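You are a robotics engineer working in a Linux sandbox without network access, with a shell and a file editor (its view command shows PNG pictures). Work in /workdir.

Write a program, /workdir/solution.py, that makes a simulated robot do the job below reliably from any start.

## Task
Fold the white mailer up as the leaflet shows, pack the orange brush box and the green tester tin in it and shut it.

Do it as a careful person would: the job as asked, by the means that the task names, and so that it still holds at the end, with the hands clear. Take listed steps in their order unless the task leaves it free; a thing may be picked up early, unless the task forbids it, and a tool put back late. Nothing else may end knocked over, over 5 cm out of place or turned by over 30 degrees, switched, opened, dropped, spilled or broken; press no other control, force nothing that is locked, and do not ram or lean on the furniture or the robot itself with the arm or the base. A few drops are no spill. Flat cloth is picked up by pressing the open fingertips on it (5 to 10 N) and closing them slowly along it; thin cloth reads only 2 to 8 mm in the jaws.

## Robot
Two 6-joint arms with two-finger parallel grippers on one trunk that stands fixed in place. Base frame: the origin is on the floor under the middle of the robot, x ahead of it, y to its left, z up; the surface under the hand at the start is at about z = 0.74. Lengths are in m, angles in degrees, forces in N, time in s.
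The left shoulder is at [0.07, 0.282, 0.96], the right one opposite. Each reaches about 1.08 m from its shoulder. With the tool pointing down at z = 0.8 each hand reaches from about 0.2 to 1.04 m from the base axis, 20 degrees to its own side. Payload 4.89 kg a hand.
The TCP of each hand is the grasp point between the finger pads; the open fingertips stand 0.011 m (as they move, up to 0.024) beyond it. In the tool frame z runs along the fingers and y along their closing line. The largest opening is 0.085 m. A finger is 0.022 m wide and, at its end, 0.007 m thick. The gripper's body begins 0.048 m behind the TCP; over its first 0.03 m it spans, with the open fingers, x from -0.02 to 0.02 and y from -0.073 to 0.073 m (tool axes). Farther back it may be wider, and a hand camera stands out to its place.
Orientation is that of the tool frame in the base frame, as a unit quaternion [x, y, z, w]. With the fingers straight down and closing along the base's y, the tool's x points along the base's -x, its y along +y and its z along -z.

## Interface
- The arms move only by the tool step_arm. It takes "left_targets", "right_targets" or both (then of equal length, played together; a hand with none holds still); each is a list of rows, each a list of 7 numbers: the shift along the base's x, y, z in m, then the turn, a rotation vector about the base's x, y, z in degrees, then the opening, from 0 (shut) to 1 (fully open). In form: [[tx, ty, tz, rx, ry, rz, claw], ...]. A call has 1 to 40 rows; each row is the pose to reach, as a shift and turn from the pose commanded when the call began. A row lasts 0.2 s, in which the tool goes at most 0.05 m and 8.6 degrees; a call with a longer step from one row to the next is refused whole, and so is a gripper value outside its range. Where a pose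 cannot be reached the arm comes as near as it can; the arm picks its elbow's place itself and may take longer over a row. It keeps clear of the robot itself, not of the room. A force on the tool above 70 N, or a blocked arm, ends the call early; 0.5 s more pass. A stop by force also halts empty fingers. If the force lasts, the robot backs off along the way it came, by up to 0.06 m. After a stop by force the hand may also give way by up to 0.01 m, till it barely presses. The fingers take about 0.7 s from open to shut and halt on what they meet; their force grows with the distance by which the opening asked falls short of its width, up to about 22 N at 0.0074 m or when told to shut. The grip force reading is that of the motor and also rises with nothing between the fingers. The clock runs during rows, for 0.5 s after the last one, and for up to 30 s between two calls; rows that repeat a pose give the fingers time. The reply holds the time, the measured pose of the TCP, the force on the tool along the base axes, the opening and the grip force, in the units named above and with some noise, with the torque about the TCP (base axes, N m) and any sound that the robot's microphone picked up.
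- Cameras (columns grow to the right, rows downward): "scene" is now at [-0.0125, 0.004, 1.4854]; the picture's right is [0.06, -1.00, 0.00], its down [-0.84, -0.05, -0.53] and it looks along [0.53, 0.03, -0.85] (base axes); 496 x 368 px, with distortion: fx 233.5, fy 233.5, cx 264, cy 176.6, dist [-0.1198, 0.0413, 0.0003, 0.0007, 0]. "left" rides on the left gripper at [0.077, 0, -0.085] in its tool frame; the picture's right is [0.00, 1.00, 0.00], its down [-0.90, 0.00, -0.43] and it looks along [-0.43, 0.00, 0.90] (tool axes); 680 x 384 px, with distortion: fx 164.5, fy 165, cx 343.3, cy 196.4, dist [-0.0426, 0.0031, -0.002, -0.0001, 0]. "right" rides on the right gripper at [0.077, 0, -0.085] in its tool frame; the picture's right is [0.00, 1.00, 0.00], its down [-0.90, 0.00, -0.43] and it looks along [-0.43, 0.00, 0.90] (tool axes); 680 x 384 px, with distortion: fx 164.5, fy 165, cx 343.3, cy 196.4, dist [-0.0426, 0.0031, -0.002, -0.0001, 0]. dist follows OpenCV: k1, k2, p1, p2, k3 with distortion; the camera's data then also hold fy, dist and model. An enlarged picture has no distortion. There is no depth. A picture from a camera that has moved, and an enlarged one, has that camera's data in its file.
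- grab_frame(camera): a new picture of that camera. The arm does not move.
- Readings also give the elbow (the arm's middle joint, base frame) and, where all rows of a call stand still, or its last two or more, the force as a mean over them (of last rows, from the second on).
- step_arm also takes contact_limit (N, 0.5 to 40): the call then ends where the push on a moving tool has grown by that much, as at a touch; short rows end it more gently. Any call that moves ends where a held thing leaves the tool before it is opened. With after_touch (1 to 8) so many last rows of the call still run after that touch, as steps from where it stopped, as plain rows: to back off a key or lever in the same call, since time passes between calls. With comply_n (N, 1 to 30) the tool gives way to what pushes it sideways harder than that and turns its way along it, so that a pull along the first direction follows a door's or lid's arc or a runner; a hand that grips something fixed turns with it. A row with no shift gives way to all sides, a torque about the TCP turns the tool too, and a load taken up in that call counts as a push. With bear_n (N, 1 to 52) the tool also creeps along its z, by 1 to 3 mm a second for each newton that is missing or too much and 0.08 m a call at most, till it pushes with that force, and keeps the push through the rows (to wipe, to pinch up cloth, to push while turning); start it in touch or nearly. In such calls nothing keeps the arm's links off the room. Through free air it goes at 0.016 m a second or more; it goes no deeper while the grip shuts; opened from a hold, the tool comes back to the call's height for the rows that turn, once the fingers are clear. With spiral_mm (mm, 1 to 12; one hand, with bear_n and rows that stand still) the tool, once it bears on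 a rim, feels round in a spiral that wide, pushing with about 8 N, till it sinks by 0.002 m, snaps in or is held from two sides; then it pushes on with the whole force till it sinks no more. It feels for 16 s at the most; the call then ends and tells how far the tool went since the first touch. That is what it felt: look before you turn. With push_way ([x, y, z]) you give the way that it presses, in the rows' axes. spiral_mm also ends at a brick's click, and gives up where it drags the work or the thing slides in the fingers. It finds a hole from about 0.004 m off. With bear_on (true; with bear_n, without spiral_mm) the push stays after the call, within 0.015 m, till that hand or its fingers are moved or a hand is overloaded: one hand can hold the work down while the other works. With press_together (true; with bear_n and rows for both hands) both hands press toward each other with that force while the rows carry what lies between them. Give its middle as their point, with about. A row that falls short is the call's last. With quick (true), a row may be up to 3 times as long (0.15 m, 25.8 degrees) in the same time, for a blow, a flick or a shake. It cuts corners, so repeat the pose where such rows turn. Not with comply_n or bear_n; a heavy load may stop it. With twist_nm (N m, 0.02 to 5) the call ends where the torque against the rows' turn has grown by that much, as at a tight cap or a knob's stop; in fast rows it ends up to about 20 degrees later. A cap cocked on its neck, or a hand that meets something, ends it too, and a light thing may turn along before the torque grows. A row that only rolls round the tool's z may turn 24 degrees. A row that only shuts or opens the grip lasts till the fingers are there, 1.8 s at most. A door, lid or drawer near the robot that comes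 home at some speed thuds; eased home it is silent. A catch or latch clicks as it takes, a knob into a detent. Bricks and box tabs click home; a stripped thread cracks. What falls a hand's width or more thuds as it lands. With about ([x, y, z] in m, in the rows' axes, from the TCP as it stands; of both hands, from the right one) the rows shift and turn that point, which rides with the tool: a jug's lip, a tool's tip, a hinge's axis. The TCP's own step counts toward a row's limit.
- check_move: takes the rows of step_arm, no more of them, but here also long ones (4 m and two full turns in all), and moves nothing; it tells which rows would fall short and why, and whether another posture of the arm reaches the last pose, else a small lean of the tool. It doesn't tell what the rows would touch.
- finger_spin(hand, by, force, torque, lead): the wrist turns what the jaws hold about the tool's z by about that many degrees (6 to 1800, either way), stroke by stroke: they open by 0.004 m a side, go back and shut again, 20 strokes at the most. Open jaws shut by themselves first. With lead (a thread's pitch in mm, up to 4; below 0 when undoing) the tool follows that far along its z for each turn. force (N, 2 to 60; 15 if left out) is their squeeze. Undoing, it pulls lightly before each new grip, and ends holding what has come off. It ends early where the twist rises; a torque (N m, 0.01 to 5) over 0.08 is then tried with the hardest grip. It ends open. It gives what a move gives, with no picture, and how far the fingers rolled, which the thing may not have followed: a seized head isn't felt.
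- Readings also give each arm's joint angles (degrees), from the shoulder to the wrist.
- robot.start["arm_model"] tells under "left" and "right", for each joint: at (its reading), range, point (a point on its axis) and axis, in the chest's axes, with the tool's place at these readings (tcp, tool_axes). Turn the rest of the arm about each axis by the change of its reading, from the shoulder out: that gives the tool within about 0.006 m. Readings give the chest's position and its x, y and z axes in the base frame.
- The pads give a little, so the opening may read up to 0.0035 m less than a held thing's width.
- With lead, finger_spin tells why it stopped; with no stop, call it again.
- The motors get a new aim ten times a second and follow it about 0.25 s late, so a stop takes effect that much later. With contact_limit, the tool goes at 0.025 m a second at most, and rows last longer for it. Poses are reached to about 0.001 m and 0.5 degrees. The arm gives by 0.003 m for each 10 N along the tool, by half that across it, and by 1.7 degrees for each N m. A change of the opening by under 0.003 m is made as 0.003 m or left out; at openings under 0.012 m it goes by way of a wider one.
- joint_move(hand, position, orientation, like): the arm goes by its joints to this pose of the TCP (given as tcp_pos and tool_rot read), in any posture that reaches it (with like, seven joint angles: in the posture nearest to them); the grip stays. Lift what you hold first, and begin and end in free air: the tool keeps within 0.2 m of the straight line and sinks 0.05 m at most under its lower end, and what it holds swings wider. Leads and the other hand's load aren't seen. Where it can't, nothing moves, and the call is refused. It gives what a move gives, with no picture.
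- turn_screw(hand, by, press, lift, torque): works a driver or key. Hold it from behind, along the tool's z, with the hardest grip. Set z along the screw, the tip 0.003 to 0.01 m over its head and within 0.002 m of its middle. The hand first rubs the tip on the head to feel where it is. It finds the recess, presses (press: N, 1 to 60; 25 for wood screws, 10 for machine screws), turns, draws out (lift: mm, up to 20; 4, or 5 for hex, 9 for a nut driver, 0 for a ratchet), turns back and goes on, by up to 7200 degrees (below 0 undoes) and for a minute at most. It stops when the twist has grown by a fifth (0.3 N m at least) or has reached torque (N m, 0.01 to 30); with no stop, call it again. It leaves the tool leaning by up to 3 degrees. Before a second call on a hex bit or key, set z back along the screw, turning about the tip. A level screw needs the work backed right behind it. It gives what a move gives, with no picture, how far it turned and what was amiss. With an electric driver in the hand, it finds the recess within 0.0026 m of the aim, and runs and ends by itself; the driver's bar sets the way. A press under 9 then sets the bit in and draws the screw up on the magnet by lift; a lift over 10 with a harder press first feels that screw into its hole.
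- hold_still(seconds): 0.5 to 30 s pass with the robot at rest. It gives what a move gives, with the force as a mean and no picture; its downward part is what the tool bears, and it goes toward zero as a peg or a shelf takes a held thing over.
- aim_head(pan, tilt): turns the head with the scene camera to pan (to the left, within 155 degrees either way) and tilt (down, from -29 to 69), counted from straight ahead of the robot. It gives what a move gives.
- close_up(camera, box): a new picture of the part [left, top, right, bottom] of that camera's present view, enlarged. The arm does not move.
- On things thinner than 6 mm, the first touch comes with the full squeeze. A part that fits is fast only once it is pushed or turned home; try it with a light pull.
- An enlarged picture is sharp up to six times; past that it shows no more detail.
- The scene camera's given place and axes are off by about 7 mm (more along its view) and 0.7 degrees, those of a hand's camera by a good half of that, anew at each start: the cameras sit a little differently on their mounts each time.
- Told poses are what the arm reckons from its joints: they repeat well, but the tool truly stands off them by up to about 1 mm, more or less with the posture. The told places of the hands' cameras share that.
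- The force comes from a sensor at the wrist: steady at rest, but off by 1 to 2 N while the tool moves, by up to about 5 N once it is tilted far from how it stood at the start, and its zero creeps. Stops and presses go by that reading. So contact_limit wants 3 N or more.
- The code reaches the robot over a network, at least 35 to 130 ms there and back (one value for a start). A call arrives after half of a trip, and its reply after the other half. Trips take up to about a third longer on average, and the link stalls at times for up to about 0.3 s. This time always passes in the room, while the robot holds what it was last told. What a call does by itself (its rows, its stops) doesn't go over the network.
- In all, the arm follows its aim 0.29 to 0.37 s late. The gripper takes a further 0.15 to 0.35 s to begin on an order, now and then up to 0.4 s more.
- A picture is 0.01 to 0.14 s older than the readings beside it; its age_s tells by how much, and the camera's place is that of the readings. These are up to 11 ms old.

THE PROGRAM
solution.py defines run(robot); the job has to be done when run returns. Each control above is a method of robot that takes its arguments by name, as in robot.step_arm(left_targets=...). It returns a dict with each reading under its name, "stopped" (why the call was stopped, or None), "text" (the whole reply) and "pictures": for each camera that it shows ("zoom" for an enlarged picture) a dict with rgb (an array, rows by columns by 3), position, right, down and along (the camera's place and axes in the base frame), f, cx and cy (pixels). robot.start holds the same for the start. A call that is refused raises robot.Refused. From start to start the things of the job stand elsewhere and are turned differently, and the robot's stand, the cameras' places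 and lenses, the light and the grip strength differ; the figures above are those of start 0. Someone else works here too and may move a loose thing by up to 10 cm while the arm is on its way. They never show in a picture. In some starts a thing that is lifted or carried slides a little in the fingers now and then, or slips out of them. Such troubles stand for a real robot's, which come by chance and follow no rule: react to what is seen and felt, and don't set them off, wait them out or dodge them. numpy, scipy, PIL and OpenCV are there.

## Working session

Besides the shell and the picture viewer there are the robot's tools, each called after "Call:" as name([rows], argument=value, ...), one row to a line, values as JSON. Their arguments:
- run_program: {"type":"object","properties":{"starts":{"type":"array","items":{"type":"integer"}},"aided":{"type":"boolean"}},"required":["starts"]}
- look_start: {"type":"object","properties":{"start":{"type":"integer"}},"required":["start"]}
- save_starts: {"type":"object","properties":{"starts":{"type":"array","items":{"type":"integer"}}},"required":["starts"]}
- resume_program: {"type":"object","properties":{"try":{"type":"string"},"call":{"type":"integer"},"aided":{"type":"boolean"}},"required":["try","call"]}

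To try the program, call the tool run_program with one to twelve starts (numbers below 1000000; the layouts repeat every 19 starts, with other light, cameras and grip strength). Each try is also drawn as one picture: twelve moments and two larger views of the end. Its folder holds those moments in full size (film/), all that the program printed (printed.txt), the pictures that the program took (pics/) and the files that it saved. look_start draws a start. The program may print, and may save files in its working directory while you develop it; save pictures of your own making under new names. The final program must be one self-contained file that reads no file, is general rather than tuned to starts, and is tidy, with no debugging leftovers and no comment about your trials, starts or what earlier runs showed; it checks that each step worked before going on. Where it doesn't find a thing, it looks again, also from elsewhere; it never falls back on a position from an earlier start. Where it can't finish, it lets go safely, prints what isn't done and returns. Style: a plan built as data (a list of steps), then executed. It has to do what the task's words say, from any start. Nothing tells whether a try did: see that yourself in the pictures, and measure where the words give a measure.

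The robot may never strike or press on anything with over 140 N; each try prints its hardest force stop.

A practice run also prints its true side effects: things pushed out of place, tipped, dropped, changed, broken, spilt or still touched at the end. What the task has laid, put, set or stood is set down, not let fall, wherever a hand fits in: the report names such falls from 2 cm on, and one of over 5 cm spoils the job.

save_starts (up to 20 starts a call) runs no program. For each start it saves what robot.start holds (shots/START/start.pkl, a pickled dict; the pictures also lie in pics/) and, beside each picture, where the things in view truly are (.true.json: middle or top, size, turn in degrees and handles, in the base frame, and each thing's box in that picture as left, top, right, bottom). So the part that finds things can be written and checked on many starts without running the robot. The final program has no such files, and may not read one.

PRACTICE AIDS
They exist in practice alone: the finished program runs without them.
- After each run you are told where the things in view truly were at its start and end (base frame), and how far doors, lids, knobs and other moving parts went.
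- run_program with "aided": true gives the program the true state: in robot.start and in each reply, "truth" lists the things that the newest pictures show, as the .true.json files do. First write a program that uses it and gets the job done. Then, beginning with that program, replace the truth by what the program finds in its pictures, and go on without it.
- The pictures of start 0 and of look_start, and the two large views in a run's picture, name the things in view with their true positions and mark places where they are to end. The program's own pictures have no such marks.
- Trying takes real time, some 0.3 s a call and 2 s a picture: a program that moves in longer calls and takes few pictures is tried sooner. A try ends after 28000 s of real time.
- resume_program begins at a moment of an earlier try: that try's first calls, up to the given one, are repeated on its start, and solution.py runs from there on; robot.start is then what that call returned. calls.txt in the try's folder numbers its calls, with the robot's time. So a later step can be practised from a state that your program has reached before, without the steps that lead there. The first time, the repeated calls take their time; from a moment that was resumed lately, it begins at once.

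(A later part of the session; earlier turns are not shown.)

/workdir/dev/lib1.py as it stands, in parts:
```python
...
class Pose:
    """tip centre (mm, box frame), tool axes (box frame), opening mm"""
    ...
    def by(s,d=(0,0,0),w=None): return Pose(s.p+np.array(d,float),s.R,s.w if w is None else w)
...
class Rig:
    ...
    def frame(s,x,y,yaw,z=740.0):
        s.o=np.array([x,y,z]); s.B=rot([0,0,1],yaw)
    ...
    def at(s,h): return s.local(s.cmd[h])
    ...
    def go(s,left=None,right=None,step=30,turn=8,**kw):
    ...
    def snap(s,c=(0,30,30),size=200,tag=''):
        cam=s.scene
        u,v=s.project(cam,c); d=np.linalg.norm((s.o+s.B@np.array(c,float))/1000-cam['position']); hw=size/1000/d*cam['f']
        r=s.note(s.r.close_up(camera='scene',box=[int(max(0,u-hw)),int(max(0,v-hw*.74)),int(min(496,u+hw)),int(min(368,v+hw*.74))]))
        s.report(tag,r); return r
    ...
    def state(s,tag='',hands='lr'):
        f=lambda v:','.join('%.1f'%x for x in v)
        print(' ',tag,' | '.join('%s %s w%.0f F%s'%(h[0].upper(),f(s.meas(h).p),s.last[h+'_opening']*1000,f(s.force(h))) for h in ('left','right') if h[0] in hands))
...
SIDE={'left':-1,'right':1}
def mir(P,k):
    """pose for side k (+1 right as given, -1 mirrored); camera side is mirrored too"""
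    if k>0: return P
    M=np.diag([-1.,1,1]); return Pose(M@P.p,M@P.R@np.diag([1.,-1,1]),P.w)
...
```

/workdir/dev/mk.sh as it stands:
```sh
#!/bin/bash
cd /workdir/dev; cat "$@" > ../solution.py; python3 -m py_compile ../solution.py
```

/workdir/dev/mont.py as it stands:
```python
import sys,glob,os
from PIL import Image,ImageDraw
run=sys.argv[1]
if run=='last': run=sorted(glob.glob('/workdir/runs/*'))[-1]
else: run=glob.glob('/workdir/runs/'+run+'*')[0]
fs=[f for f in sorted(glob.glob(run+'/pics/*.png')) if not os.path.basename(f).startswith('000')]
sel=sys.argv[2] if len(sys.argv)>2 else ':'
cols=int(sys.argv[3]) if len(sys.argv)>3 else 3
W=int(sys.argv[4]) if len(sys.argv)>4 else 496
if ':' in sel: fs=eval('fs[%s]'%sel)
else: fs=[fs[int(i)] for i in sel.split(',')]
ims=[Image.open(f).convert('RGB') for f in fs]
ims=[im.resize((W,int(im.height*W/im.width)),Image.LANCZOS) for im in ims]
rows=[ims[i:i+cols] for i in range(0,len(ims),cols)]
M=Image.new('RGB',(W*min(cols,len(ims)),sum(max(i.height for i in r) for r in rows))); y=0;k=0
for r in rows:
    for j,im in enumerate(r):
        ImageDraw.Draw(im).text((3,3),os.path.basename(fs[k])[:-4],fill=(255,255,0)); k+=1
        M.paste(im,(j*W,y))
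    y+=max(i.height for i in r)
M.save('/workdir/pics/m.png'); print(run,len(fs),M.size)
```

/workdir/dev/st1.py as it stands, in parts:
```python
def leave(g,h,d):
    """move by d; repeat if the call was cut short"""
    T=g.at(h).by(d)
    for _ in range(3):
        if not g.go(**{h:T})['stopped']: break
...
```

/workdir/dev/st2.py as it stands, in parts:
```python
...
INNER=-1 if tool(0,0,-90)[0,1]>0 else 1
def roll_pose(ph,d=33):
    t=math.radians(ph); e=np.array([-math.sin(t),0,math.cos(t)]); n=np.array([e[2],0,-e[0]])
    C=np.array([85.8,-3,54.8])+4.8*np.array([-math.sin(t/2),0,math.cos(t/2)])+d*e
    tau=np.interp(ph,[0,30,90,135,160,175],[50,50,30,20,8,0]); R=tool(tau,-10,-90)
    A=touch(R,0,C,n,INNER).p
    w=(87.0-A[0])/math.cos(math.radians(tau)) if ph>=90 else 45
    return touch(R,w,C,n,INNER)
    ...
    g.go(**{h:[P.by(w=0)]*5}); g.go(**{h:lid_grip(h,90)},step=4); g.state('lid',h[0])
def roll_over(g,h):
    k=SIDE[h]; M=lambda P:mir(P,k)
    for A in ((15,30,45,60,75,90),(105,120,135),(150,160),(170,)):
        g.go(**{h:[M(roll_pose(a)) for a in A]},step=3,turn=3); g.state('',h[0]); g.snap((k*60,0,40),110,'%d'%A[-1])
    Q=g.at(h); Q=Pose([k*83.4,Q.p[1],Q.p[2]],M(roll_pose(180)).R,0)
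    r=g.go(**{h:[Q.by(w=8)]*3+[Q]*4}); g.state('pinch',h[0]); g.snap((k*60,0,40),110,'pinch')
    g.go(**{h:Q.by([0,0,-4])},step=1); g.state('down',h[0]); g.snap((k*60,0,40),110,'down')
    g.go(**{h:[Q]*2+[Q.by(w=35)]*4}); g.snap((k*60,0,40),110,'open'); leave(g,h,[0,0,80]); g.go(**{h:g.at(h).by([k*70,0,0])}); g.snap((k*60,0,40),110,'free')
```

Call:
resume_program(try="028_start1", call=145, aided=true)

```text
start 1: the program ran to its end; ended at 337 s after 9 calls; force stops 0; side effects: mailer left side is still touched; mailer left inner is still touched; mailer right dust is still touched; picture: runs/029_start1/film.png
truly, at the start (base frame, m): white mailer middle [0.422, 0.033, 0.741], turned -86.0 degrees; orange brush box middle [0.543, -0.263, 0.748], turned -52.0 degrees; white mailer inside top [0.426, 0.033, 0.742], turned -86.0 degrees; green tester tin middle [0.65, 0.277, 0.748], turned -140.0 degrees; grey outer cup middle [0.575, -0.385, 0.772], turned -90.0 degrees; mailer leaflet middle [0.825, -0.032, 0.873], turned -102.0 degrees; light switch rocker middle [0.986, 0.5, 1.193], turned to 7.0 degrees (shut -7.0, open 7.0); white cup liner middle [0.485, -0.38, 0.769], turned -90.0 degrees; white mailer right lid wing middle [0.59, -0.054, 0.741], turned to 0.0 degrees (shut 90.0, open 0.0); black cup collar middle [0.625, -0.48, 0.748], turned 90.0 degrees; white mailer right back ear middle [0.508, -0.069, 0.741], turned to 0.0 degrees (shut 90.0, open 0.0); white mailer right inner wall middle [0.433, -0.138, 0.741], turned to 0.0 degrees (shut 90.0, open 0.0); white mailer right wall top middle [0.431, -0.109, 0.741], turned to 0.0 degrees (shut 90.0, open 0.0); white mailer tuck flap middle [0.658, 0.048, 0.741],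 turned to -0.0 degrees (shut 90.0, open 0.0); spray gun leaflet middle [0.794, -0.59, 0.873], turned -90.0 degrees; white mailer right outer wall middle [0.429, -0.08, 0.741], turned to -0.0 degrees (shut 90.0, open 0.0)
truly, at the end (base frame, m): white mailer middle [0.47, 0.0, 0.741], turned -90.0 degrees; orange brush box middle [0.543, -0.263, 0.748], turned -52.0 degrees; white mailer inside top [0.474, 0.0, 0.742], turned -90.0 degrees; green tester tin middle [0.65, 0.277, 0.748], turned -140.0 degrees; white mailer left wall top middle [0.469, 0.084, 0.796], turned to 72.8 degrees (shut 90.0, open 0.0); white mailer left inner wall middle [0.469, 0.081, 0.77], turned to 107.5 degrees (shut 90.0, open 0.0); white mailer left outer wall middle [0.469, 0.086, 0.768], turned to 89.8 degrees (shut 90.0, open 0.0); white mailer left front ear middle [0.437, 0.083, 0.768], turned to 89.5 degrees (shut 90.0, open 0.0); white mailer left back ear middle [0.503, 0.084, 0.769], turned to 89.5 degrees (shut 90.0, open 0.0); white mailer right back ear middle [0.504, -0.086, 0.769], turned to 84.5 degrees (shut 90.0, open 0.0); white mailer right front ear middle [0.438, -0.085, 0.768], turned to 86.6 degrees (shut 90.0, open 0.0); white mailer right lid wing middle [0.548, -0.097, 0.846], turned to 7.7 degrees (shut 90.0, open 0.0); white mailer back wall middle [0.527, 0.0, 0.768], turned to 82.3 degrees (shut 90.0, open 0.0); white mailer lid middle [0.549, 0.0, 0.843], turned to -13.3 degrees (shut 90.0, open 0.0); white mailer right outer wall middle [0.47, -0.113, 0.741], turned to 0.2 degrees (shut 90.0, open 0.0); white mailer front wall middle [0.414, 0.0, 0.768], turned to 86.4 degrees (shut 90.0, open 0.0)
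truly, parts that move: light switch rocker turns from -7 (shut) to 7 (open) degrees: 7 at the start, 7 to 7 on the way, 7 at the end; white mailer right lid wing turns from 90 (shut) to 0 (open) degrees: 0 at the start, 0 to 13.7 on the way, 7.7 at the end; white mailer right back ear turns from 90 (shut) to 0 (open) degrees: 0 at the start, 0 to 84.8 on the way, 84.5 at the end; white mailer right inner wall turns from 90 (shut) to 0 (open) degrees: 0 at the start, 0 to 0 on the way, 0 at the end; white mailer right wall top turns from 90 (shut) to 0 (open) degrees: 0 at the start, 0 to 0.8 on the way, 0.8 at the end; white mailer tuck flap turns from 90 (shut) to 0 (open) degrees: -0 at the start, -0 to 1.2 on the way, 0.6 at the end; white mailer right outer wall turns from 90 (shut) to 0 (open) degrees: -0 at the start, -0 to 0.8 on the way, 0.2 at the end; white mailer left inner wall turns from 90 (shut) to 0 (open) degrees: 4.9 at the start, 1.5 to 107.5 on the way, 107.5 at the end
[] BOX -1,-1,1 yaw -91 tilt 0; Lwall top 99; Linner 65; Louter 89; Lfront ear 89; Lback ear 89; lid 2; front 86; back 88; Rback ear 85
[] BOX 0,1,1 yaw -90 tilt 0; Lwall top 73; Linner 108; Louter 90; Lfront ear 90; Lback ear 90; Rback ear 84; Rfront ear 87; Rwing 8; back 82; lid -13; front 86
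{'white mailer left wall top': {'name': 'white mailer left wall top', 'centre': [0.469, 0.084, 0.796], 'moves': 'turns', 'axis': [1.0, 0.01, 0.0], 'pivot': [0.469, 0.086, 0.795], 'now': 72.8, 'shut_open': [90.0, 0.0], 't': None}, 'white mailer left inner wall': {'name': 'white mailer left inner wall', 'centre': [0.469, 0.081, 0.77], 'handles': [[0.469, 0.081, 0.751]], 'moves': 'turns', 'axis': [1.0, 0.01, 0.0], 'pivot': [0.469, 0.081, 0.796], 'now': 107.5, 'shut_open': [90.0, 0.0], 't': None}}
```

```bash
cd /workdir/dev; python3 mont.py last -4: 2 700
```

```text
/workdir/runs/029_start1 4 (1400, 916)
```

View /workdir/pics/m.png

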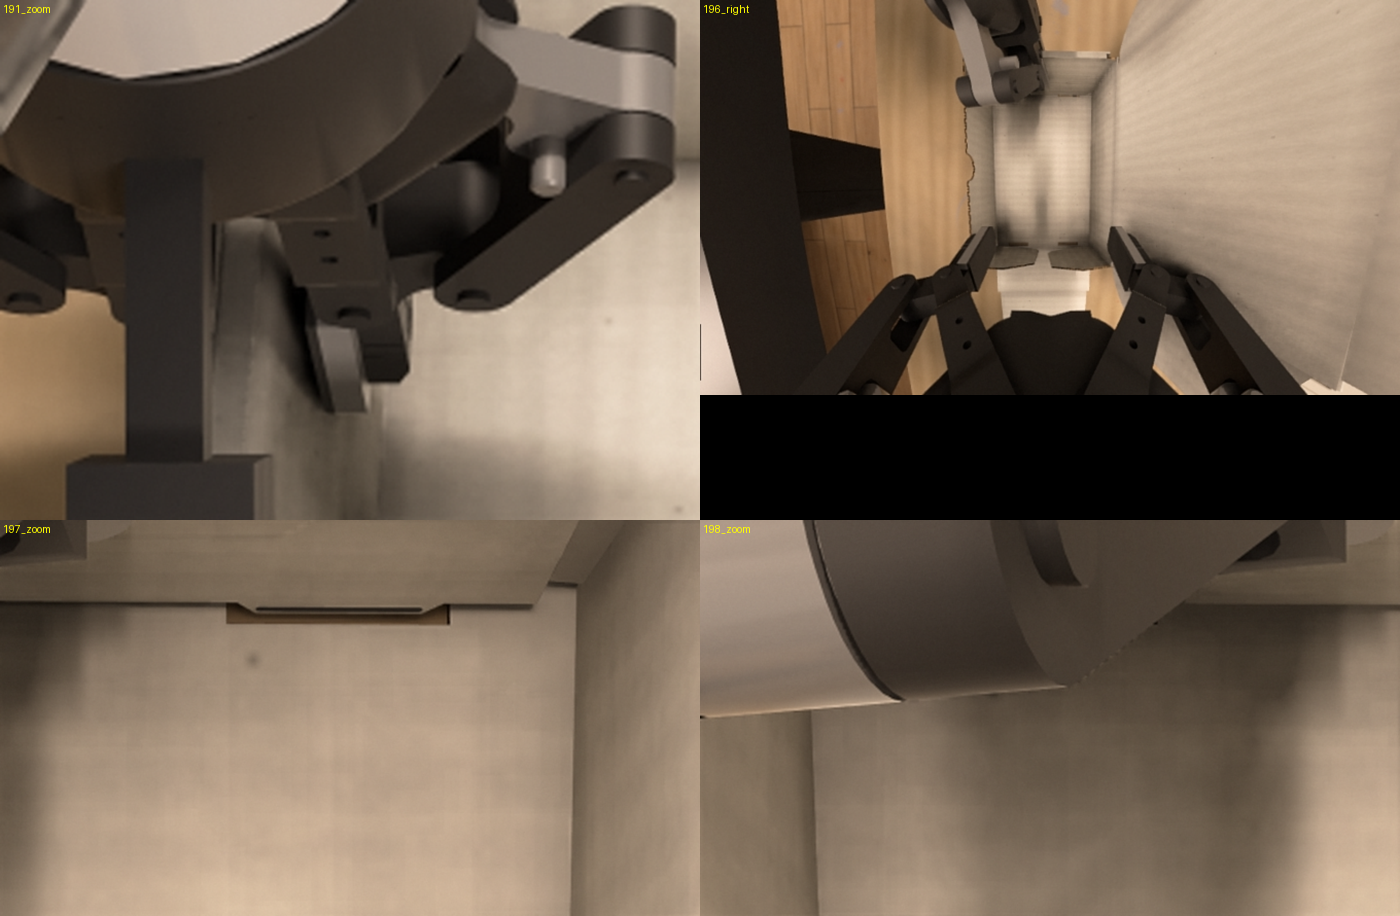

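```bash
cd /workdir/dev; python3 - <<'E'
s=open('st2.py').read()
s=s.replace("def roll_pose(ph,d=33):\n","def roll_pose(ph):\n    d=np.interp(ph,[90,150],[33,44])\n")
s=s.replace("tau=np.interp(ph,[0,30,90,135,160,175],[50,50,30,20,8,0])","tau=np.interp(ph,[0,30,90,125],[50,50,30,0])")
s=s[:s.index('def roll_over')]+'''def roll_over(g,h,first=0):
    k=SIDE[h]; M=lambda P:mir(P,k)
    for A in ((15,30,45,60,75,90),(100,110,120,135,150,160))[first:]:
        g.go(**{h:[M(roll_pose(a)) for a in A]},step=3,turn=3); g.state('',h[0]); g.snap((k*60,0,40),110,'%d'%A[-1])
    Q=M(roll_pose(180)); Q=Pose([k*83.4,Q.p[1],Q.p[2]],Q.R,0)
    r=g.go(**{h:[M(roll_pose(170)),Q.by(w=8)]+[Q]*5},step=2); g.state('pinch',h[0]); g.snap((k*60,0,40),110,'pinch')
    g.go(**{h:Q.by([0,0,3])},step=1); g.state('up',h[0]); g.snap((k*60,0,40),110,'up')
    g.go(**{h:Q.by([0,0,-3])},step=1); g.state('down',h[0]); g.snap((k*60,0,40),110,'down')
    g.go(**{h:[Q]*2+[Q.by(w=35)]*4}); g.snap((k*60,0,40),110,'open'); leave(g,h,[0,0,90]); g.go(**{h:g.at(h).by([k*70,0,0])}); g.snap((k*60,0,40),110,'free')
'''
open('st2.py','w').write(s)
E
cat > e.py <<'E'
def run(robot):
    g=Rig(robot); g.frame(468.5,-1.5,-90); h='left'; k=-1; M=lambda P:mir(P,k)
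    g.cmd['right']=(*g.cmd['right'][:2],0)
    roll_over(g,h,1)
E
./mk.sh lib1.py st1.py st2.py e.py
```

```text
(no output)
```

Call:
resume_program(try="028_start1", call=138, aided=true)

```text
start 1: the program ran to its end; ended at 334 s after 14 calls; force stops 0; side effects: mailer lid is still touched; mailer flap is still touched; mailer right dust is still touched; picture: runs/030_start1/film.png
truly, at the start (base frame, m): white mailer middle [0.422, 0.033, 0.741], turned -86.0 degrees; orange brush box middle [0.543, -0.263, 0.748], turned -52.0 degrees; white mailer inside top [0.426, 0.033, 0.742], turned -86.0 degrees; green tester tin middle [0.65, 0.277, 0.748], turned -140.0 degrees; grey outer cup middle [0.575, -0.385, 0.772], turned -90.0 degrees; mailer leaflet middle [0.825, -0.032, 0.873], turned -102.0 degrees; light switch rocker middle [0.986, 0.5, 1.193], turned to 7.0 degrees (shut -7.0, open 7.0); white cup liner middle [0.485, -0.38, 0.769], turned -90.0 degrees; white mailer right lid wing middle [0.59, -0.054, 0.741], turned to 0.0 degrees (shut 90.0, open 0.0); black cup collar middle [0.625, -0.48, 0.748], turned 90.0 degrees; white mailer right back ear middle [0.508, -0.069, 0.741], turned to 0.0 degrees (shut 90.0, open 0.0); white mailer right inner wall middle [0.433, -0.138, 0.741], turned to 0.0 degrees (shut 90.0, open 0.0); white mailer right wall top middle [0.431, -0.109, 0.741], turned to 0.0 degrees (shut 90.0, open 0.0); white mailer tuck flap middle [0.658, 0.048, 0.741], turned to -0.0 degrees (shut 90.0, open 0.0); spray gun leaflet middle [0.794, -0.59, 0.873], turned -90.0 degrees; white mailer right outer wall middle [0.429, -0.08, 0.741], turned to -0.0 degrees (shut 90.0, open 0.0)
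truly, at the end (base frame, m): white mailer middle [0.468, -0.002, 0.741], turned -90.0 degrees; orange brush box middle [0.543, -0.263, 0.748], turned -52.0 degrees; white mailer inside top [0.472, -0.002, 0.742], turned -90.0 degrees; green tester tin middle [0.65, 0.277, 0.748], turned -140.0 degrees; white mailer right lid wing middle [0.523, -0.099, 0.849], turned to 1.0 degrees (shut 90.0, open 0.0); white mailer tuck flap middle [0.523, -0.002, 0.924], turned to 0.6 degrees (shut 90.0, open 0.0); white mailer lid middle [0.523, -0.002, 0.848], turned to 1.5 degrees (shut 90.0, open 0.0); white mailer left lid wing middle [0.523, 0.096, 0.849], turned to 0.6 degrees (shut 90.0, open 0.0); white mailer left wall top middle [0.468, 0.082, 0.795], turned to 84.6 degrees (shut 90.0, open 0.0); white mailer left outer wall middle [0.468, 0.084, 0.768], turned to 89.5 degrees (shut 90.0, open 0.0); white mailer left inner wall middle [0.468, 0.079, 0.769], turned to 94.7 degrees (shut 90.0, open 0.0); white mailer left front ear middle [0.436, 0.082, 0.768], turned to 89.4 degrees (shut 90.0, open 0.0); white mailer right back ear middle [0.499, -0.087, 0.767], turned to 84.7 degrees (shut 90.0, open 0.0); white mailer back wall middle [0.522, -0.002, 0.768], turned to 88.4 degrees (shut 90.0, open 0.0); white mailer right front ear middle [0.436, -0.086, 0.768], turned to 86.8 degrees (shut 90.0, open 0.0); white mailer right outer wall middle [0.468, -0.115, 0.741], turned to 0.6 degrees (shut 90.0, open 0.0)
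truly, parts that move: light switch rocker turns from -7 (shut) to 7 (open) degrees: 7 at the start, 7 to 7 on the way, 7 at the end; white mailer right lid wing turns from 90 (shut) to 0 (open) degrees: 0 at the start, 0 to 13.7 on the way, 1 at the end; white mailer right back ear turns from 90 (shut) to 0 (open) degrees: 0 at the start, 0 to 84.8 on the way, 84.7 at the end; white mailer right inner wall turns from 90 (shut) to 0 (open) degrees: 0 at the start, 0 to 0 on the way, 0 at the end; white mailer right wall top turns from 90 (shut) to 0 (open) degrees: 0 at the start, 0 to 0.8 on the way, 0.8 at the end; white mailer tuck flap turns from 90 (shut) to 0 (open) degrees: -0 at the start, -0 to 1.2 on the way, 0.6 at the end; white mailer right outer wall turns from 90 (shut) to 0 (open) degrees: -0 at the start, -0 to 0.8 on the way, 0.6 at the end; white mailer left inner wall turns from 90 (shut) to 0 (open) degrees: 4.9 at the start, 1.5 to 96.3 on the way, 94.7 at the end
   L -75.2,-3.4,13.9 w22 F0.6,0.8,0.9
[160] BOX 0,-1,1 yaw -90 tilt 0; Linner 55; Louter 90; Lwall top 103; Lfront ear 90; Lback ear 90; lid 2; front 86; back 88; Rback ear 85; Rfront ear 87
  pinch L -83.1,-3.7,9.9 w6 F0.9,0.7,0.3
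[pinch] BOX 0,-1,1 yaw -90 tilt 0; Linner 96; Louter 90; Lwall top 84; Lfront ear 90; Lback ear 90; lid 2; front 86; back 88; Rback ear 85; Rfront ear 87
  up L -83.9,-3.8,11.9 w6 F0.5,1.0,-1.7
[up] BOX -1,-0,2 yaw -90 tilt 0; Linner 96; Louter 90; Lwall top 84; Lfront ear 89; Lback ear 90; lid 2; front 86; back 88; Rback ear 85; Rfront ear 87
  down L -83.2,-3.7,9.7 w6 F-0.3,-0.7,7.5
[down] BOX 0,-1,1 yaw -90 tilt 0; Linner 96; Louter 90; Lwall top 84; Lfront ear 90; Lback ear 90; lid 2; front 86; back 88; Rback ear 85; Rfront ear 87
[open] BOX 0,-1,1 yaw -90 tilt 0; Linner 95; Louter 90; Lwall top 84; Lfront ear 89; Lback ear 90; lid 2; front 86; back 88; Rback ear 85; Rfront ear 87
[free] BOX 0,-1,1 yaw -90 tilt 0; lid 2; Lwall top 85; Louter 90; Linner 95; Lfront ear 89; Rback ear 85; Lback ear 90; back 88; Rfront ear 87
```

```bash
cd /workdir; ls; ls dev; cat dev/lib1.py
```

```text
__pycache__
dev
pics
runs
shots
solution.py
start0
arm.py
blank.npy
calls.sh
coll.py
e.py
e1.py
e2.py
e3.py
e4.py
e5.py
e6.py
e7.py
e8.py
e9.py
hand.py
lib0.py
lib1.py
mk.sh
model.py
mont.py
rect.py
st1.py
st2.py
t1.py
top.py
import math, time
import numpy as np
import cv2
from scipy.spatial.transform import Rotation as Rot, Slerp
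np.set_printoptions(precision=1, suppress=True, linewidth=200)
MM=0.001
def unit(v):
    v=np.asarray(v,float); return v/np.linalg.norm(v)
def rot(axis,deg): return Rot.from_rotvec(unit(axis)*math.radians(deg)).as_matrix()
def axes(z,x):
    z=unit(z); x=np.asarray(x,float); x=unit(x-z*(x@z)); return np.column_stack([x,np.cross(z,x),z])
def reach(w):
    """fingertip beyond TCP in mm for opening w mm"""
    return 11+math.sqrt(57.5**2-(w/2-5.7)**2)-44.0
class Pose:
    """tip centre (mm, box frame), tool axes (box frame), opening mm"""
    def __init__(s,p,R,w=0.0): s.p=np.array(p,float); s.R=np.array(R,float); s.w=float(w)
    def by(s,d=(0,0,0),w=None): return Pose(s.p+np.array(d,float),s.R,s.w if w is None else w)
    def back(s,d): return s.by(-d*s.R[:,2])
    def turned(s,axis,deg,about=None):
        Q=rot(axis,deg); c=s.p if about is None else np.array(about,float)
        return Pose(c+Q@(s.p-c),Q@s.R,s.w)
class Rig:
    def __init__(s,robot):
        s.r=robot; s.last=robot.start; s.cmd={}; s.truth={}
        s.o=np.zeros(3); s.B=np.eye(3)
        s.note(robot.start)
        for h in ('left','right'): s.sync(h); 
        s.scene=(robot.start.get('pictures') or {}).get('scene')
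        if s.scene is None or 'white mailer' not in s.truth: s.scene=s.note(robot.grab_frame(camera='scene'))['pictures']['scene']
    def note(s,r):
        if 'left_tcp_pos' in r: s.last=r
        for l in r.get('text','').split('\n'):
            if any(w in l for w in ('sound','heard','click','leant','out of reach','thud')): print('  !',l[:150])
        for t in (r.get('truth') or []):
            if isinstance(t,dict): s.truth[t['name']]=dict(t,t=r.get('time'))
        return r
    def sync(s,h,w=None):
        r=s.last
        s.cmd[h]=(np.array(r[h+'_tcp_pos'])*1000,Rot.from_quat(r[h+'_tool_rot']).as_matrix(),min(85,r[h+'_opening']*1000) if w is None else w)
    def frame(s,x,y,yaw,z=740.0):
        s.o=np.array([x,y,z]); s.B=rot([0,0,1],yaw)
    def world(s,P):
        R=s.B@P.R; return (s.o+s.B@P.p-R[:,2]*reach(P.w),R,P.w)
    def local(s,c):
        p,R,w=c; return Pose(s.B.T@(p+R[:,2]*reach(w)-s.o),s.B.T@R,w)
    def at(s,h): return s.local(s.cmd[h])
    def meas(s,h):
        r=s.last
        return s.local((np.array(r[h+'_tcp_pos'])*1000,Rot.from_quat(r[h+'_tool_rot']).as_matrix(),r[h+'_opening']*1000))
    def force(s,h): return s.B.T@np.array(s.last[h+'_force'])
    def rows(s,paths,step,turn):
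        n=max(len(p) for p in paths.values()); out={h:[] for h in paths}; cur={h:s.at(h) for h in paths}
        for i in range(n):
            nxt={h:paths[h][min(i,len(paths[h])-1)] for h in paths}
            k=1
            for h in paths:
                a,b=s.world(cur[h]),s.world(nxt[h])
                ang=math.degrees(Rot.from_matrix(b[1]@a[1].T).magnitude())
                k=max(k,math.ceil(max(np.linalg.norm(b[0]-a[0]),np.linalg.norm(cur[h].p-nxt[h].p))/step-1e-6),math.ceil(ang/turn-1e-6))
            for h in paths:
                a,b=cur[h],nxt[h]; rv=Rot.from_matrix(b.R@a.R.T).as_rotvec()
                for j in range(1,k+1):
                    f=j/k
                    out[h].append(s.world(Pose(a.p+(b.p-a.p)*f,Rot.from_rotvec(rv*f).as_matrix()@a.R,a.w+(b.w-a.w)*f)))
            cur=nxt
        return out
    def rel(s,h,rows):
        p0,R0,_=s.cmd[h]
        return [[*map(float,(p-p0)/1000),*map(float,np.degrees(Rot.from_matrix(R@R0.T).as_rotvec())),float(min(1,max(0,w/85)))] for p,R,w in rows]
    def go(s,left=None,right=None,step=30,turn=8,**kw):
        paths={h:(p if isinstance(p,list) else [p]) for h,p in (('left',left),('right',right)) if p is not None}
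        out=s.rows(paths,step,turn); n=len(next(iter(out.values()))); i=0
        for h in out:
            for p,R,w in out[h]:
                pts=np.array([[x,y,z] for x in (57,99) for y in (-22,22) for z in (-105,-65)]+[[x,y,-65] for x in (-20,20) for y in (-70,70)])
                assert (p+pts@R.T)[:,2].min()>745,'table'
        while i<n:
            m=min(40,n-i)
            for h in out:
                while max(np.linalg.norm(r[3:6]) for r in s.rel(h,out[h][i:i+m]))>150: m-=1
            r=s.note(s.r.step_arm(**{h+'_targets':s.rel(h,out[h][i:i+m]) for h in out},**kw))
            for h in out: s.cmd[h]=out[h][i+m-1]
            if r['stopped'] or 'bear_n' in kw:
                for h in out: s.sync(h,s.cmd[h][2])
                if r['stopped']:
                    if 'as much as was asked' not in r['stopped'] and 'held thing' not in r['stopped']: print('  STOPPED:',r['stopped'][:110])
                    return r
            else:
                for h in out:
                    e=np.linalg.norm(np.array(r[h+'_tcp_pos'])*1000-s.cmd[h][0])
                    if e>5: print('  OFF',h,round(e,1)); s.sync(h,s.cmd[h][2])
            i+=m
        return r
    def check(s,left=None,right=None):
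        paths={h:(p if isinstance(p,list) else [p]) for h,p in (('left',left),('right',right)) if p is not None}
        out=s.rows(paths,1e9,90)
        return s.r.check_move(**{h+'_targets':s.rel(h,out[h]) for h in out})['text']
    def project(s,cam,p):
        q=(s.o+np.asarray(p,float)@s.B.T)/1000-cam['position']
        x,y,z=q@cam['right'],q@cam['down'],q@cam['along']; x=x/z; y=y/z
        if cam.get('dist') is not None:
            k1,k2,p1,p2,k3=cam['dist']; r2=x*x+y*y; f=1+k1*r2+k2*r2*r2+k3*r2**3
            x,y=x*f+2*p1*x*y+p2*(r2+2*x*x),y*f+p1*(r2+2*y*y)+2*p2*x*y
        return np.stack([cam['cx']+cam['f']*x,cam['cy']+cam.get('fy',cam['f'])*y],-1)
    def snap(s,c=(0,30,30),size=200,tag=''):
        cam=s.scene
        u,v=s.project(cam,c); d=np.linalg.norm((s.o+s.B@np.array(c,float))/1000-cam['position']); hw=size/1000/d*cam['f']
        r=s.note(s.r.close_up(camera='scene',box=[int(max(0,u-hw)),int(max(0,v-hw*.74)),int(min(496,u+hw)),int(min(368,v+hw*.74))]))
        s.report(tag,r); return r
    def grab(s,cam,tag=''):
        r=s.note(s.r.grab_frame(camera=cam)); s.report(tag,r); return r
    def report(s,tag,r):
        tr=r.get('truth') or []
        o=[]
        for t in tr:
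            if t['name']=='white mailer':
                o.insert(0,'BOX %s yaw %.0f tilt %s'%(','.join('%.0f'%x for x in s.B.T@(np.array(t['centre'])*1000-s.o)),t['yaw'],t['tilt']))
            elif 'now' in t and abs(t['now'])>1.4 and 'mailer' in t['name']: o.append('%s %.0f'%(t['name'][13:].replace('right ','R').replace('left ','L').replace(' wall','').replace('lid wing','wing'),t['now']))
        print('[%s]'%tag,'; '.join(o))
    def state(s,tag='',hands='lr'):
        f=lambda v:','.join('%.1f'%x for x in v)
        print(' ',tag,' | '.join('%s %s w%.0f F%s'%(h[0].upper(),f(s.meas(h).p),s.last[h+'_opening']*1000,f(s.force(h))) for h in ('left','right') if h[0] in hands))
    def true_frame(s,quiet=True):
        m=s.truth['white mailer']; A=[[0,0]]; Bp=[m['centre'][:2]]
        ref={'front wall':(0,-53.5),'back wall':(0,53.5),'left outer wall':(-85.8,0),'right outer wall':(85.8,0)}
        ang=lambda n:(lambda t:t['now'] if t and t['t']==m['t'] else None)(s.truth.get('white mailer '+n))
        for n,k in (('left',-1),('right',1)):
            for w,kk in (('front',-1),('back',1)):
                a=ang(w+' wall')
                if a is not None: ref['%s %s ear'%(n,w)]=(k*83.4,kk*(53.5+27.5*math.cos(math.radians(a))))
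            a=ang(n+' outer wall')
            if a is not None: ref[n+' wall top']=(k*(85.8+54*math.cos(math.radians(a))),0)
        for n,p in ref.items():
            t=s.truth.get('white mailer '+n)
            if t and t['t']==m['t']: A.append(p); Bp.append(t['pivot'][:2])
        A=np.array(A,float); Bp=np.array(Bp)*1000; a=A-A.mean(0); b=Bp-Bp.mean(0)
        yaw=m['yaw'] if len(A)<4 else math.degrees(math.atan2((a[:,0]*b[:,1]-a[:,1]*b[:,0]).sum(),(a*b).sum()))
        c=Bp.mean(0)-rot([0,0,1],yaw)[:2,:2]@A.mean(0)
        s.frame(c[0],c[1],yaw)
        if not quiet: print('frame',c,round(yaw,1))
def lean(az,tilt,roll=0):
    """tool whose body leans toward azimuth az by tilt; roll 0: closing line level, camera on the lean side"""
    d=np.array([math.cos(math.radians(az)),math.sin(math.radians(az)),0]); t=math.radians(tilt)
    z=-(d*math.sin(t)+np.array([0,0,math.cos(t)])); x=d*math.cos(t)-np.array([0,0,math.sin(t)])
    return axes(z,x)@rot([0,0,1],roll)
def low(P):
    """height of tip centre above lowest tip corner"""
    return abs(P.R[2,0])*11+abs(P.R[2,1])*(P.w/2+7)
def hold(g,h,u,v,R,w,F,via=70):
    H=Pose([u,v,0],R,w); H=H.by([0,0,1.7+low(H)])
    a=g.at(h)
    g.go(**{h:a.by([0,0,6])}); a=g.at(h)
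    g.go(**{h:[a.by([0,0,max(0,via-a.p[2])]),H.by([0,0,via]),H.by([0,0,3])]})
    g.go(**{h:[g.at(h)]*8},bear_n=F,bear_on=True,push_way=[0,0,-1])
def edge_lift(g,h,e,n,L,N,A,step=3,via=50,R=None,bend=1.0,chunks=None):
    """e: edge point (u,v); n: outward normal azimuth; L lever"""
    d=np.array([math.cos(math.radians(n)),math.sin(math.radians(n)),0])
    R=lean(n,0) if R is None else R
    P=Pose(np.array([e[0],e[1],0])+d*(11+3),R,0); a=g.at(h)
    g.go(**{h:[a.by([0,0,max(0,via-a.p[2])],0),P.by([0,0,via]),P.by([0,0,4])]})
    g.go(**{h:P.by([0,0,-4])},step=1,contact_limit=3)
    W=list(-g.B@d)
    g.go(**{h:[g.at(h).by([0,0,0.3])]*7},bear_n=4,push_way=W)
    if N>5: g.go(**{h:[g.at(h)]*7},bear_n=N,push_way=W)
    P=g.at(h)
    path=[P.by(-d*bend*(L-math.sqrt(L*L-z*z))+[0,0,z]) for z in np.arange(step,L*math.sin(math.radians(A))+step/2,step)]
    if chunks is None: g.go(**{h:path},bear_n=N,push_way=W); g.state('lifted',h[0]); return
    prev=P
    for a,b in zip(chunks[:-1],chunks[1:]):
        off=g.at(h).p-prev.p; off[2]=0
        g.go(**{h:[q.by(off) for q in path[a:b]]},bear_n=N,push_way=W); g.state('lifted',h[0]); prev=path[b-1]
        g.snap((e[0]/2,e[1]/2,0),200,'')

OTHER={'left':'right','right':'left'}
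SIDE={'left':-1,'right':1}
def mir(P,k):
    """pose for side k (+1 right as given, -1 mirrored); camera side is mirrored too"""
    if k>0: return P
    M=np.diag([-1.,1,1]); return Pose(M@P.p,M@P.R@np.diag([1.,-1,1]),P.w)
def tool(tu=0,tv=0,cam=-90):
    """tool leaning toward +u by tu, then toward +v by tv; camera azimuth cam"""
    return rot([1,0,0],-tv)@rot([0,1,0],tu)@lean(cam,0)
def clear(g,h,z=120):
    a=g.at(h)
    if a.p[2]<z:
        r=g.go(**{h:a.by([0,0,z-a.p[2]])})
        if r['stopped']: a=g.at(h); g.go(**{h:a.by([0,0,z-a.p[2]])})
```

```bash
cd /workdir/dev; cat st1.py; echo ------; cat st2.py; echo ------; cat e.py; echo -----; cat mk.sh calls.sh
```

```text
def leave(g,h,d):
    """move by d; repeat if the call was cut short"""
    T=g.at(h).by(d)
    for _ in range(3):
        if not g.go(**{h:T})['stopped']: break
def press(g,h,u,v,R,w,F,via=70,z0=3):
    H=Pose([u,v,0],R,w); H=H.by([0,0,1.7+low(H)]); a=g.at(h)
    g.go(**{h:[a.by([0,0,max(0,via-a.p[2])]),H.by([0,0,max(via,a.p[2])]),H.by([0,0,25])]})
    g.go(**{h:H.by([0,0,z0])},step=8)
    g.go(**{h:[g.at(h)]*8},bear_n=F,bear_on=True,push_way=[0,0,-1])
def front_wall(g):
    press(g,'left',-5,28,lean(120,35),50,35)
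    U=25
    edge_lift(g,'right',(U,-106.7),-90,53,11,30,step=2)
    P=g.at('right'); W=list(g.B@[0,1,0])
    g.go(right=[P.by([0,-14,0]),Pose([U,-124,12],P.R),Pose([U,-121,1.5],P.R)],step=8)
    g.go(right=[g.at('right')]*7,bear_n=4,push_way=W); P=g.at('right')
    g.go(right=[P.by([0,53*(math.cos(.2)-math.cos(t)),53*(math.sin(t)-math.sin(.2))]) for t in np.radians(np.arange(14,47,2.5))],bear_n=5,push_way=W)
    P=g.at('right')
    g.go(right=[Pose([U,-60,28],P.R),Pose([U,-34,28],P.R),Pose([U,-27.5,24],P.R)],step=4); g.r.hold_still(seconds=10)
    g.snap((0,-30,0),150,'over')
    g.go(right=[Pose([U,-34,30],P.R),Pose([U,-85,45],P.R)],step=10)
    clear(g,'right'); leave(g,'left',[0,0,15])
    g.snap((0,-30,0),150,'rest'); g.true_frame()
def wall_grip(h,ang=90,u=35,w=0,tu=25):
    P=Pose([u,-53.5,22],tool(tu,0,0),w).turned([1,0,0],90-ang,[0,-53.5,0.8])
    return mir(P,SIDE[h])
def grip_front(g,h,ang=85):
    P=wall_grip(h,ang,w=30)
    clear(g,h,110); g.go(**{h:[P.by([0,0,90]),P]},step=20)
    g.go(**{h:[P.by(w=0)]*4}); g.state('grip',h[0])
def ungrip(g,h,z=90):
    g.go(**{h:[g.at(h).by(w=30)]*3}); leave(g,h,[0,0,z-g.at(h).p[2]])
WEDGE=lean(0,65,180)
def back_wall(g):
    V=225
    g.go(right=Pose([125,V,120],WEDGE))
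    grip_front(g,'left'); P=g.at('left')
    Q=P.turned([0,1,0],-14,[-197,0,0])
    g.go(left=Q,step=4,turn=2)
    g.go(right=[Pose([140,V+10,40],WEDGE),Pose([130,V+10,12],WEDGE),Pose([45,V,12],WEDGE)],step=10); g.snap((0,60,0),250,'under')
    g.go(left=P,step=4,turn=2)
    ungrip(g,'left'); g.snap((0,60,0),250,'let go')
    press(g,'left',-20,-8,tool(0,-12,-90),70,20,via=90); g.snap((0,60,0),250,'pressed')
    def at(a):
        t=math.radians(a); r=170; n=np.array([-math.sin(t),math.cos(t)]); off=abs(n[1])*10+abs(n[0])*7.5+max(0,n[1])*13
        return Pose([45,53.5+r*math.cos(t)-n[0]*off,r*math.sin(t)-n[1]*off],WEDGE)
    for A in ((15,30,45),(60,75,90,100)):
        g.go(right=[at(a) for a in A],step=8); g.state('a','r'); g.snap((0,60,60),250,'%d'%A[-1])
    g.go(right=[at(a) for a in (80,60,40,30)],step=15)
    leave(g,'left',[0,0,70]); g.snap((0,60,60),250,'rest'); g.true_frame()
    press(g,'left',-170,0,lean(180,30),60,25,via=90)
    for A in ((45,60,80,100,120,135),(145,),(150,)):
        g.go(right=[at(a) for a in A],step=8); g.state('a','r'); g.snap((0,0,60),250,'%d'%A[-1])
    g.r.hold_still(seconds=10)
    g.go(right=[at(a) for a in (135,120,100,80,65)],step=15); g.go(right=g.at('right').by([120,0,0]))
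    leave(g,'left',[0,0,70]); g.snap((0,30,60),250,'rest'); g.true_frame()
------
def touch(R,w,C,n,finger=0,gap=0.8):
    """pose whose fingertip (finger -1/+1 along tool y, 0 both) rests on the face through C with outward normal n"""
    n=unit(n); ks=(-1,1) if finger==0 else (finger,)
    pts=np.array([[x,k*(w/2+y),-s] for k in ks for x,y,s in ((9,0,0),(-9,0,0),(9,7,0),(-9,7,0),(11,0,2),(-11,0,2),(11,7,2),(-11,7,2),(7.5,12.5,7),(-7.5,12.5,7))])@R.T
    ref=R[:,1]*finger*w/2
    return Pose(np.array(C,float)-ref+n*(gap-(pts@n).min()+ref@n),R,w)
def ear_pose(th,f,z=11):
    t=math.radians(th); e=np.array([math.cos(t),-f*math.sin(t),0]); n=np.array([math.sin(t),f*math.cos(t),0])
    r=np.interp(th,[30,80],[38,34])
    return touch(tool(40,-np.interp(th,[60,147],[0,20]) if f>0 else 0,-90),0,np.array([83.4,f*54.3,z+(f>0)*np.interp(th,[60,147],[0,1.5])])+r*e,n)
def ears(g,h):
    k=SIDE[h]
    for f in (-1,1):
        P=lambda th:mir(ear_pose(th,f),k)
        out=P(-25).by([k*35,0,0])
        if f<0: clear(g,h,100); g.go(**{h:[out.by([0,0,100]),out.by([0,0,10])]})
        g.go(**{h:[out.by([0,0,5]),P(-25)]},step=20)
        g.go(**{h:[P(a) for a in [*range(0,136,15),150]]},step=6)
        g.r.hold_still(seconds=6); g.snap((k*60,0,30),130,'over')
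        g.go(**{h:[P(a) for a in range(135,59,-15)]+[P(60).by([k*45,0,5])]},step=10)
    g.snap((k*60,0,30),130,'rest')
def move_box(g,h,x,y,yaw):
    P=g.at(h); g.go(**{h:P.by([0,0,2])}); old=(g.o.copy(),g.B.copy())
    g.frame(x,y,yaw); g.go(**{h:[P.by([0,0,2]),P]},step=10,turn=3)
def raise_pose(a,w=0):
    t=math.radians(a); e=np.array([math.cos(t),0,math.sin(t)]); n=np.array([e[2],0,-e[0]])
    return touch(tool(50,-np.interp(a,[30,90],[0,10]),-90),w,np.array([85.8,-3,0.8])+92*e,n,INNER)
INNER=-1 if tool(0,0,-90)[0,1]>0 else 1
def roll_pose(ph):
    d=np.interp(ph,[90,150],[33,44])
    t=math.radians(ph); e=np.array([-math.sin(t),0,math.cos(t)]); n=np.array([e[2],0,-e[0]])
    C=np.array([85.8,-3,54.8])+4.8*np.array([-math.sin(t/2),0,math.cos(t/2)])+d*e
    tau=np.interp(ph,[0,30,90,125],[50,50,30,0]); R=tool(tau,-10,-90)
    A=touch(R,0,C,n,INNER).p
    w=(87.0-A[0])/math.cos(math.radians(tau)) if ph>=90 else 45
    return touch(R,w,C,n,INNER)
def side_wall(g,h,pivot):
    k=SIDE[h]; o=OTHER[h]; M=lambda P:mir(P,k); W=tool(50,0,-90)
    g.go(**{h:[g.at(h).by([0,0,30]),M(Pose([225,-3,40],W))]})
    P=g.at(o); g.go(**{o:P.turned([0,1,0],-k*math.degrees(36/(197+pivot)),[-k*pivot,0,0])},step=4,turn=2)
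    g.go(**{h:[M(Pose([215,-3,8.5],W)),M(Pose([176,-3,8.5],W))]},step=10)
    g.go(**{o:P},step=4,turn=2); g.snap((k*90,0,30),150,'under')
    g.go(**{h:[M(raise_pose(a)) for a in (15,30,45,60)]+[M(raise_pose(75,45)),M(raise_pose(90,45))]},step=6); g.snap((k*60,0,50),130,'up')
    for A in ((15,30,45,60,75,90),(105,120,135),(150,160),(170,)):
        g.go(**{h:[M(roll_pose(a)) for a in A]},step=3,turn=3); g.state('',h[0]); g.snap((k*60,0,40),110,'%d'%A[-1])
    Q=g.at(h); Q=Pose([k*83.4,Q.p[1],Q.p[2]],M(roll_pose(180)).R,0)
    r=g.go(**{h:[Q.by(w=8)]*3+[Q]*4}); g.state('pinch',h[0]); g.snap((k*60,0,40),110,'pinch')
    g.go(**{h:[Q.by(w=35)]*4}); g.snap((k*60,0,40),110,'open'); leave(g,h,[0,0,80]); g.go(**{h:g.at(h).by([k*70,0,0])}); g.snap((k*60,0,40),110,'free')
def lid_grip(h,a=90,w=0):
    return mir(Pose([55,53.5,130],tool(45,0,0),w).turned([1,0,0],a-90,[0,53.5,0.8]),SIDE[h])
def grip_lid(g,h,a=83):
    P=lid_grip(h,a,44); k=SIDE[h]
    g.go(**{h:[Pose([k*170,-40,150],P.R,44),P.back(110),P]},step=15)
    g.go(**{h:[P.by(w=0)]*5}); g.go(**{h:lid_grip(h,90)},step=4); g.state('lid',h[0])
def roll_over(g,h,first=0):
    k=SIDE[h]; M=lambda P:mir(P,k)
    for A in ((15,30,45,60,75,90),(100,110,120,135,150,160))[first:]:
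        g.go(**{h:[M(roll_pose(a)) for a in A]},step=3,turn=3); g.state('',h[0]); g.snap((k*60,0,40),110,'%d'%A[-1])
    Q=M(roll_pose(180)); Q=Pose([k*83.4,Q.p[1],Q.p[2]],Q.R,0)
    r=g.go(**{h:[M(roll_pose(170)),Q.by(w=8)]+[Q]*5},step=2); g.state('pinch',h[0]); g.snap((k*60,0,40),110,'pinch')
    g.go(**{h:Q.by([0,0,3])},step=1); g.state('up',h[0]); g.snap((k*60,0,40),110,'up')
    g.go(**{h:Q.by([0,0,-3])},step=1); g.state('down',h[0]); g.snap((k*60,0,40),110,'down')
    g.go(**{h:[Q]*2+[Q.by(w=35)]*4}); g.snap((k*60,0,40),110,'open'); leave(g,h,[0,0,90]); g.go(**{h:g.at(h).by([k*70,0,0])}); g.snap((k*60,0,40),110,'free')
------
def run(robot):
    g=Rig(robot); g.frame(468.5,-1.5,-90); h='left'; k=-1; M=lambda P:mir(P,k)
    g.cmd['right']=(*g.cmd['right'][:2],0)
    roll_over(g,h,1)
-----
#!/bin/bash
cd /workdir/dev; cat "$@" > ../solution.py; python3 -m py_compile ../solution.py
#!/bin/bash
d=$(ls -d /workdir/runs/$1* | tail -1); echo $d; grep -v step_arm $d/calls.txt | awk '{printf "%s(%s) ",$1,substr($4,1,1)}'; echo; tail -1 $d/calls.txt
```

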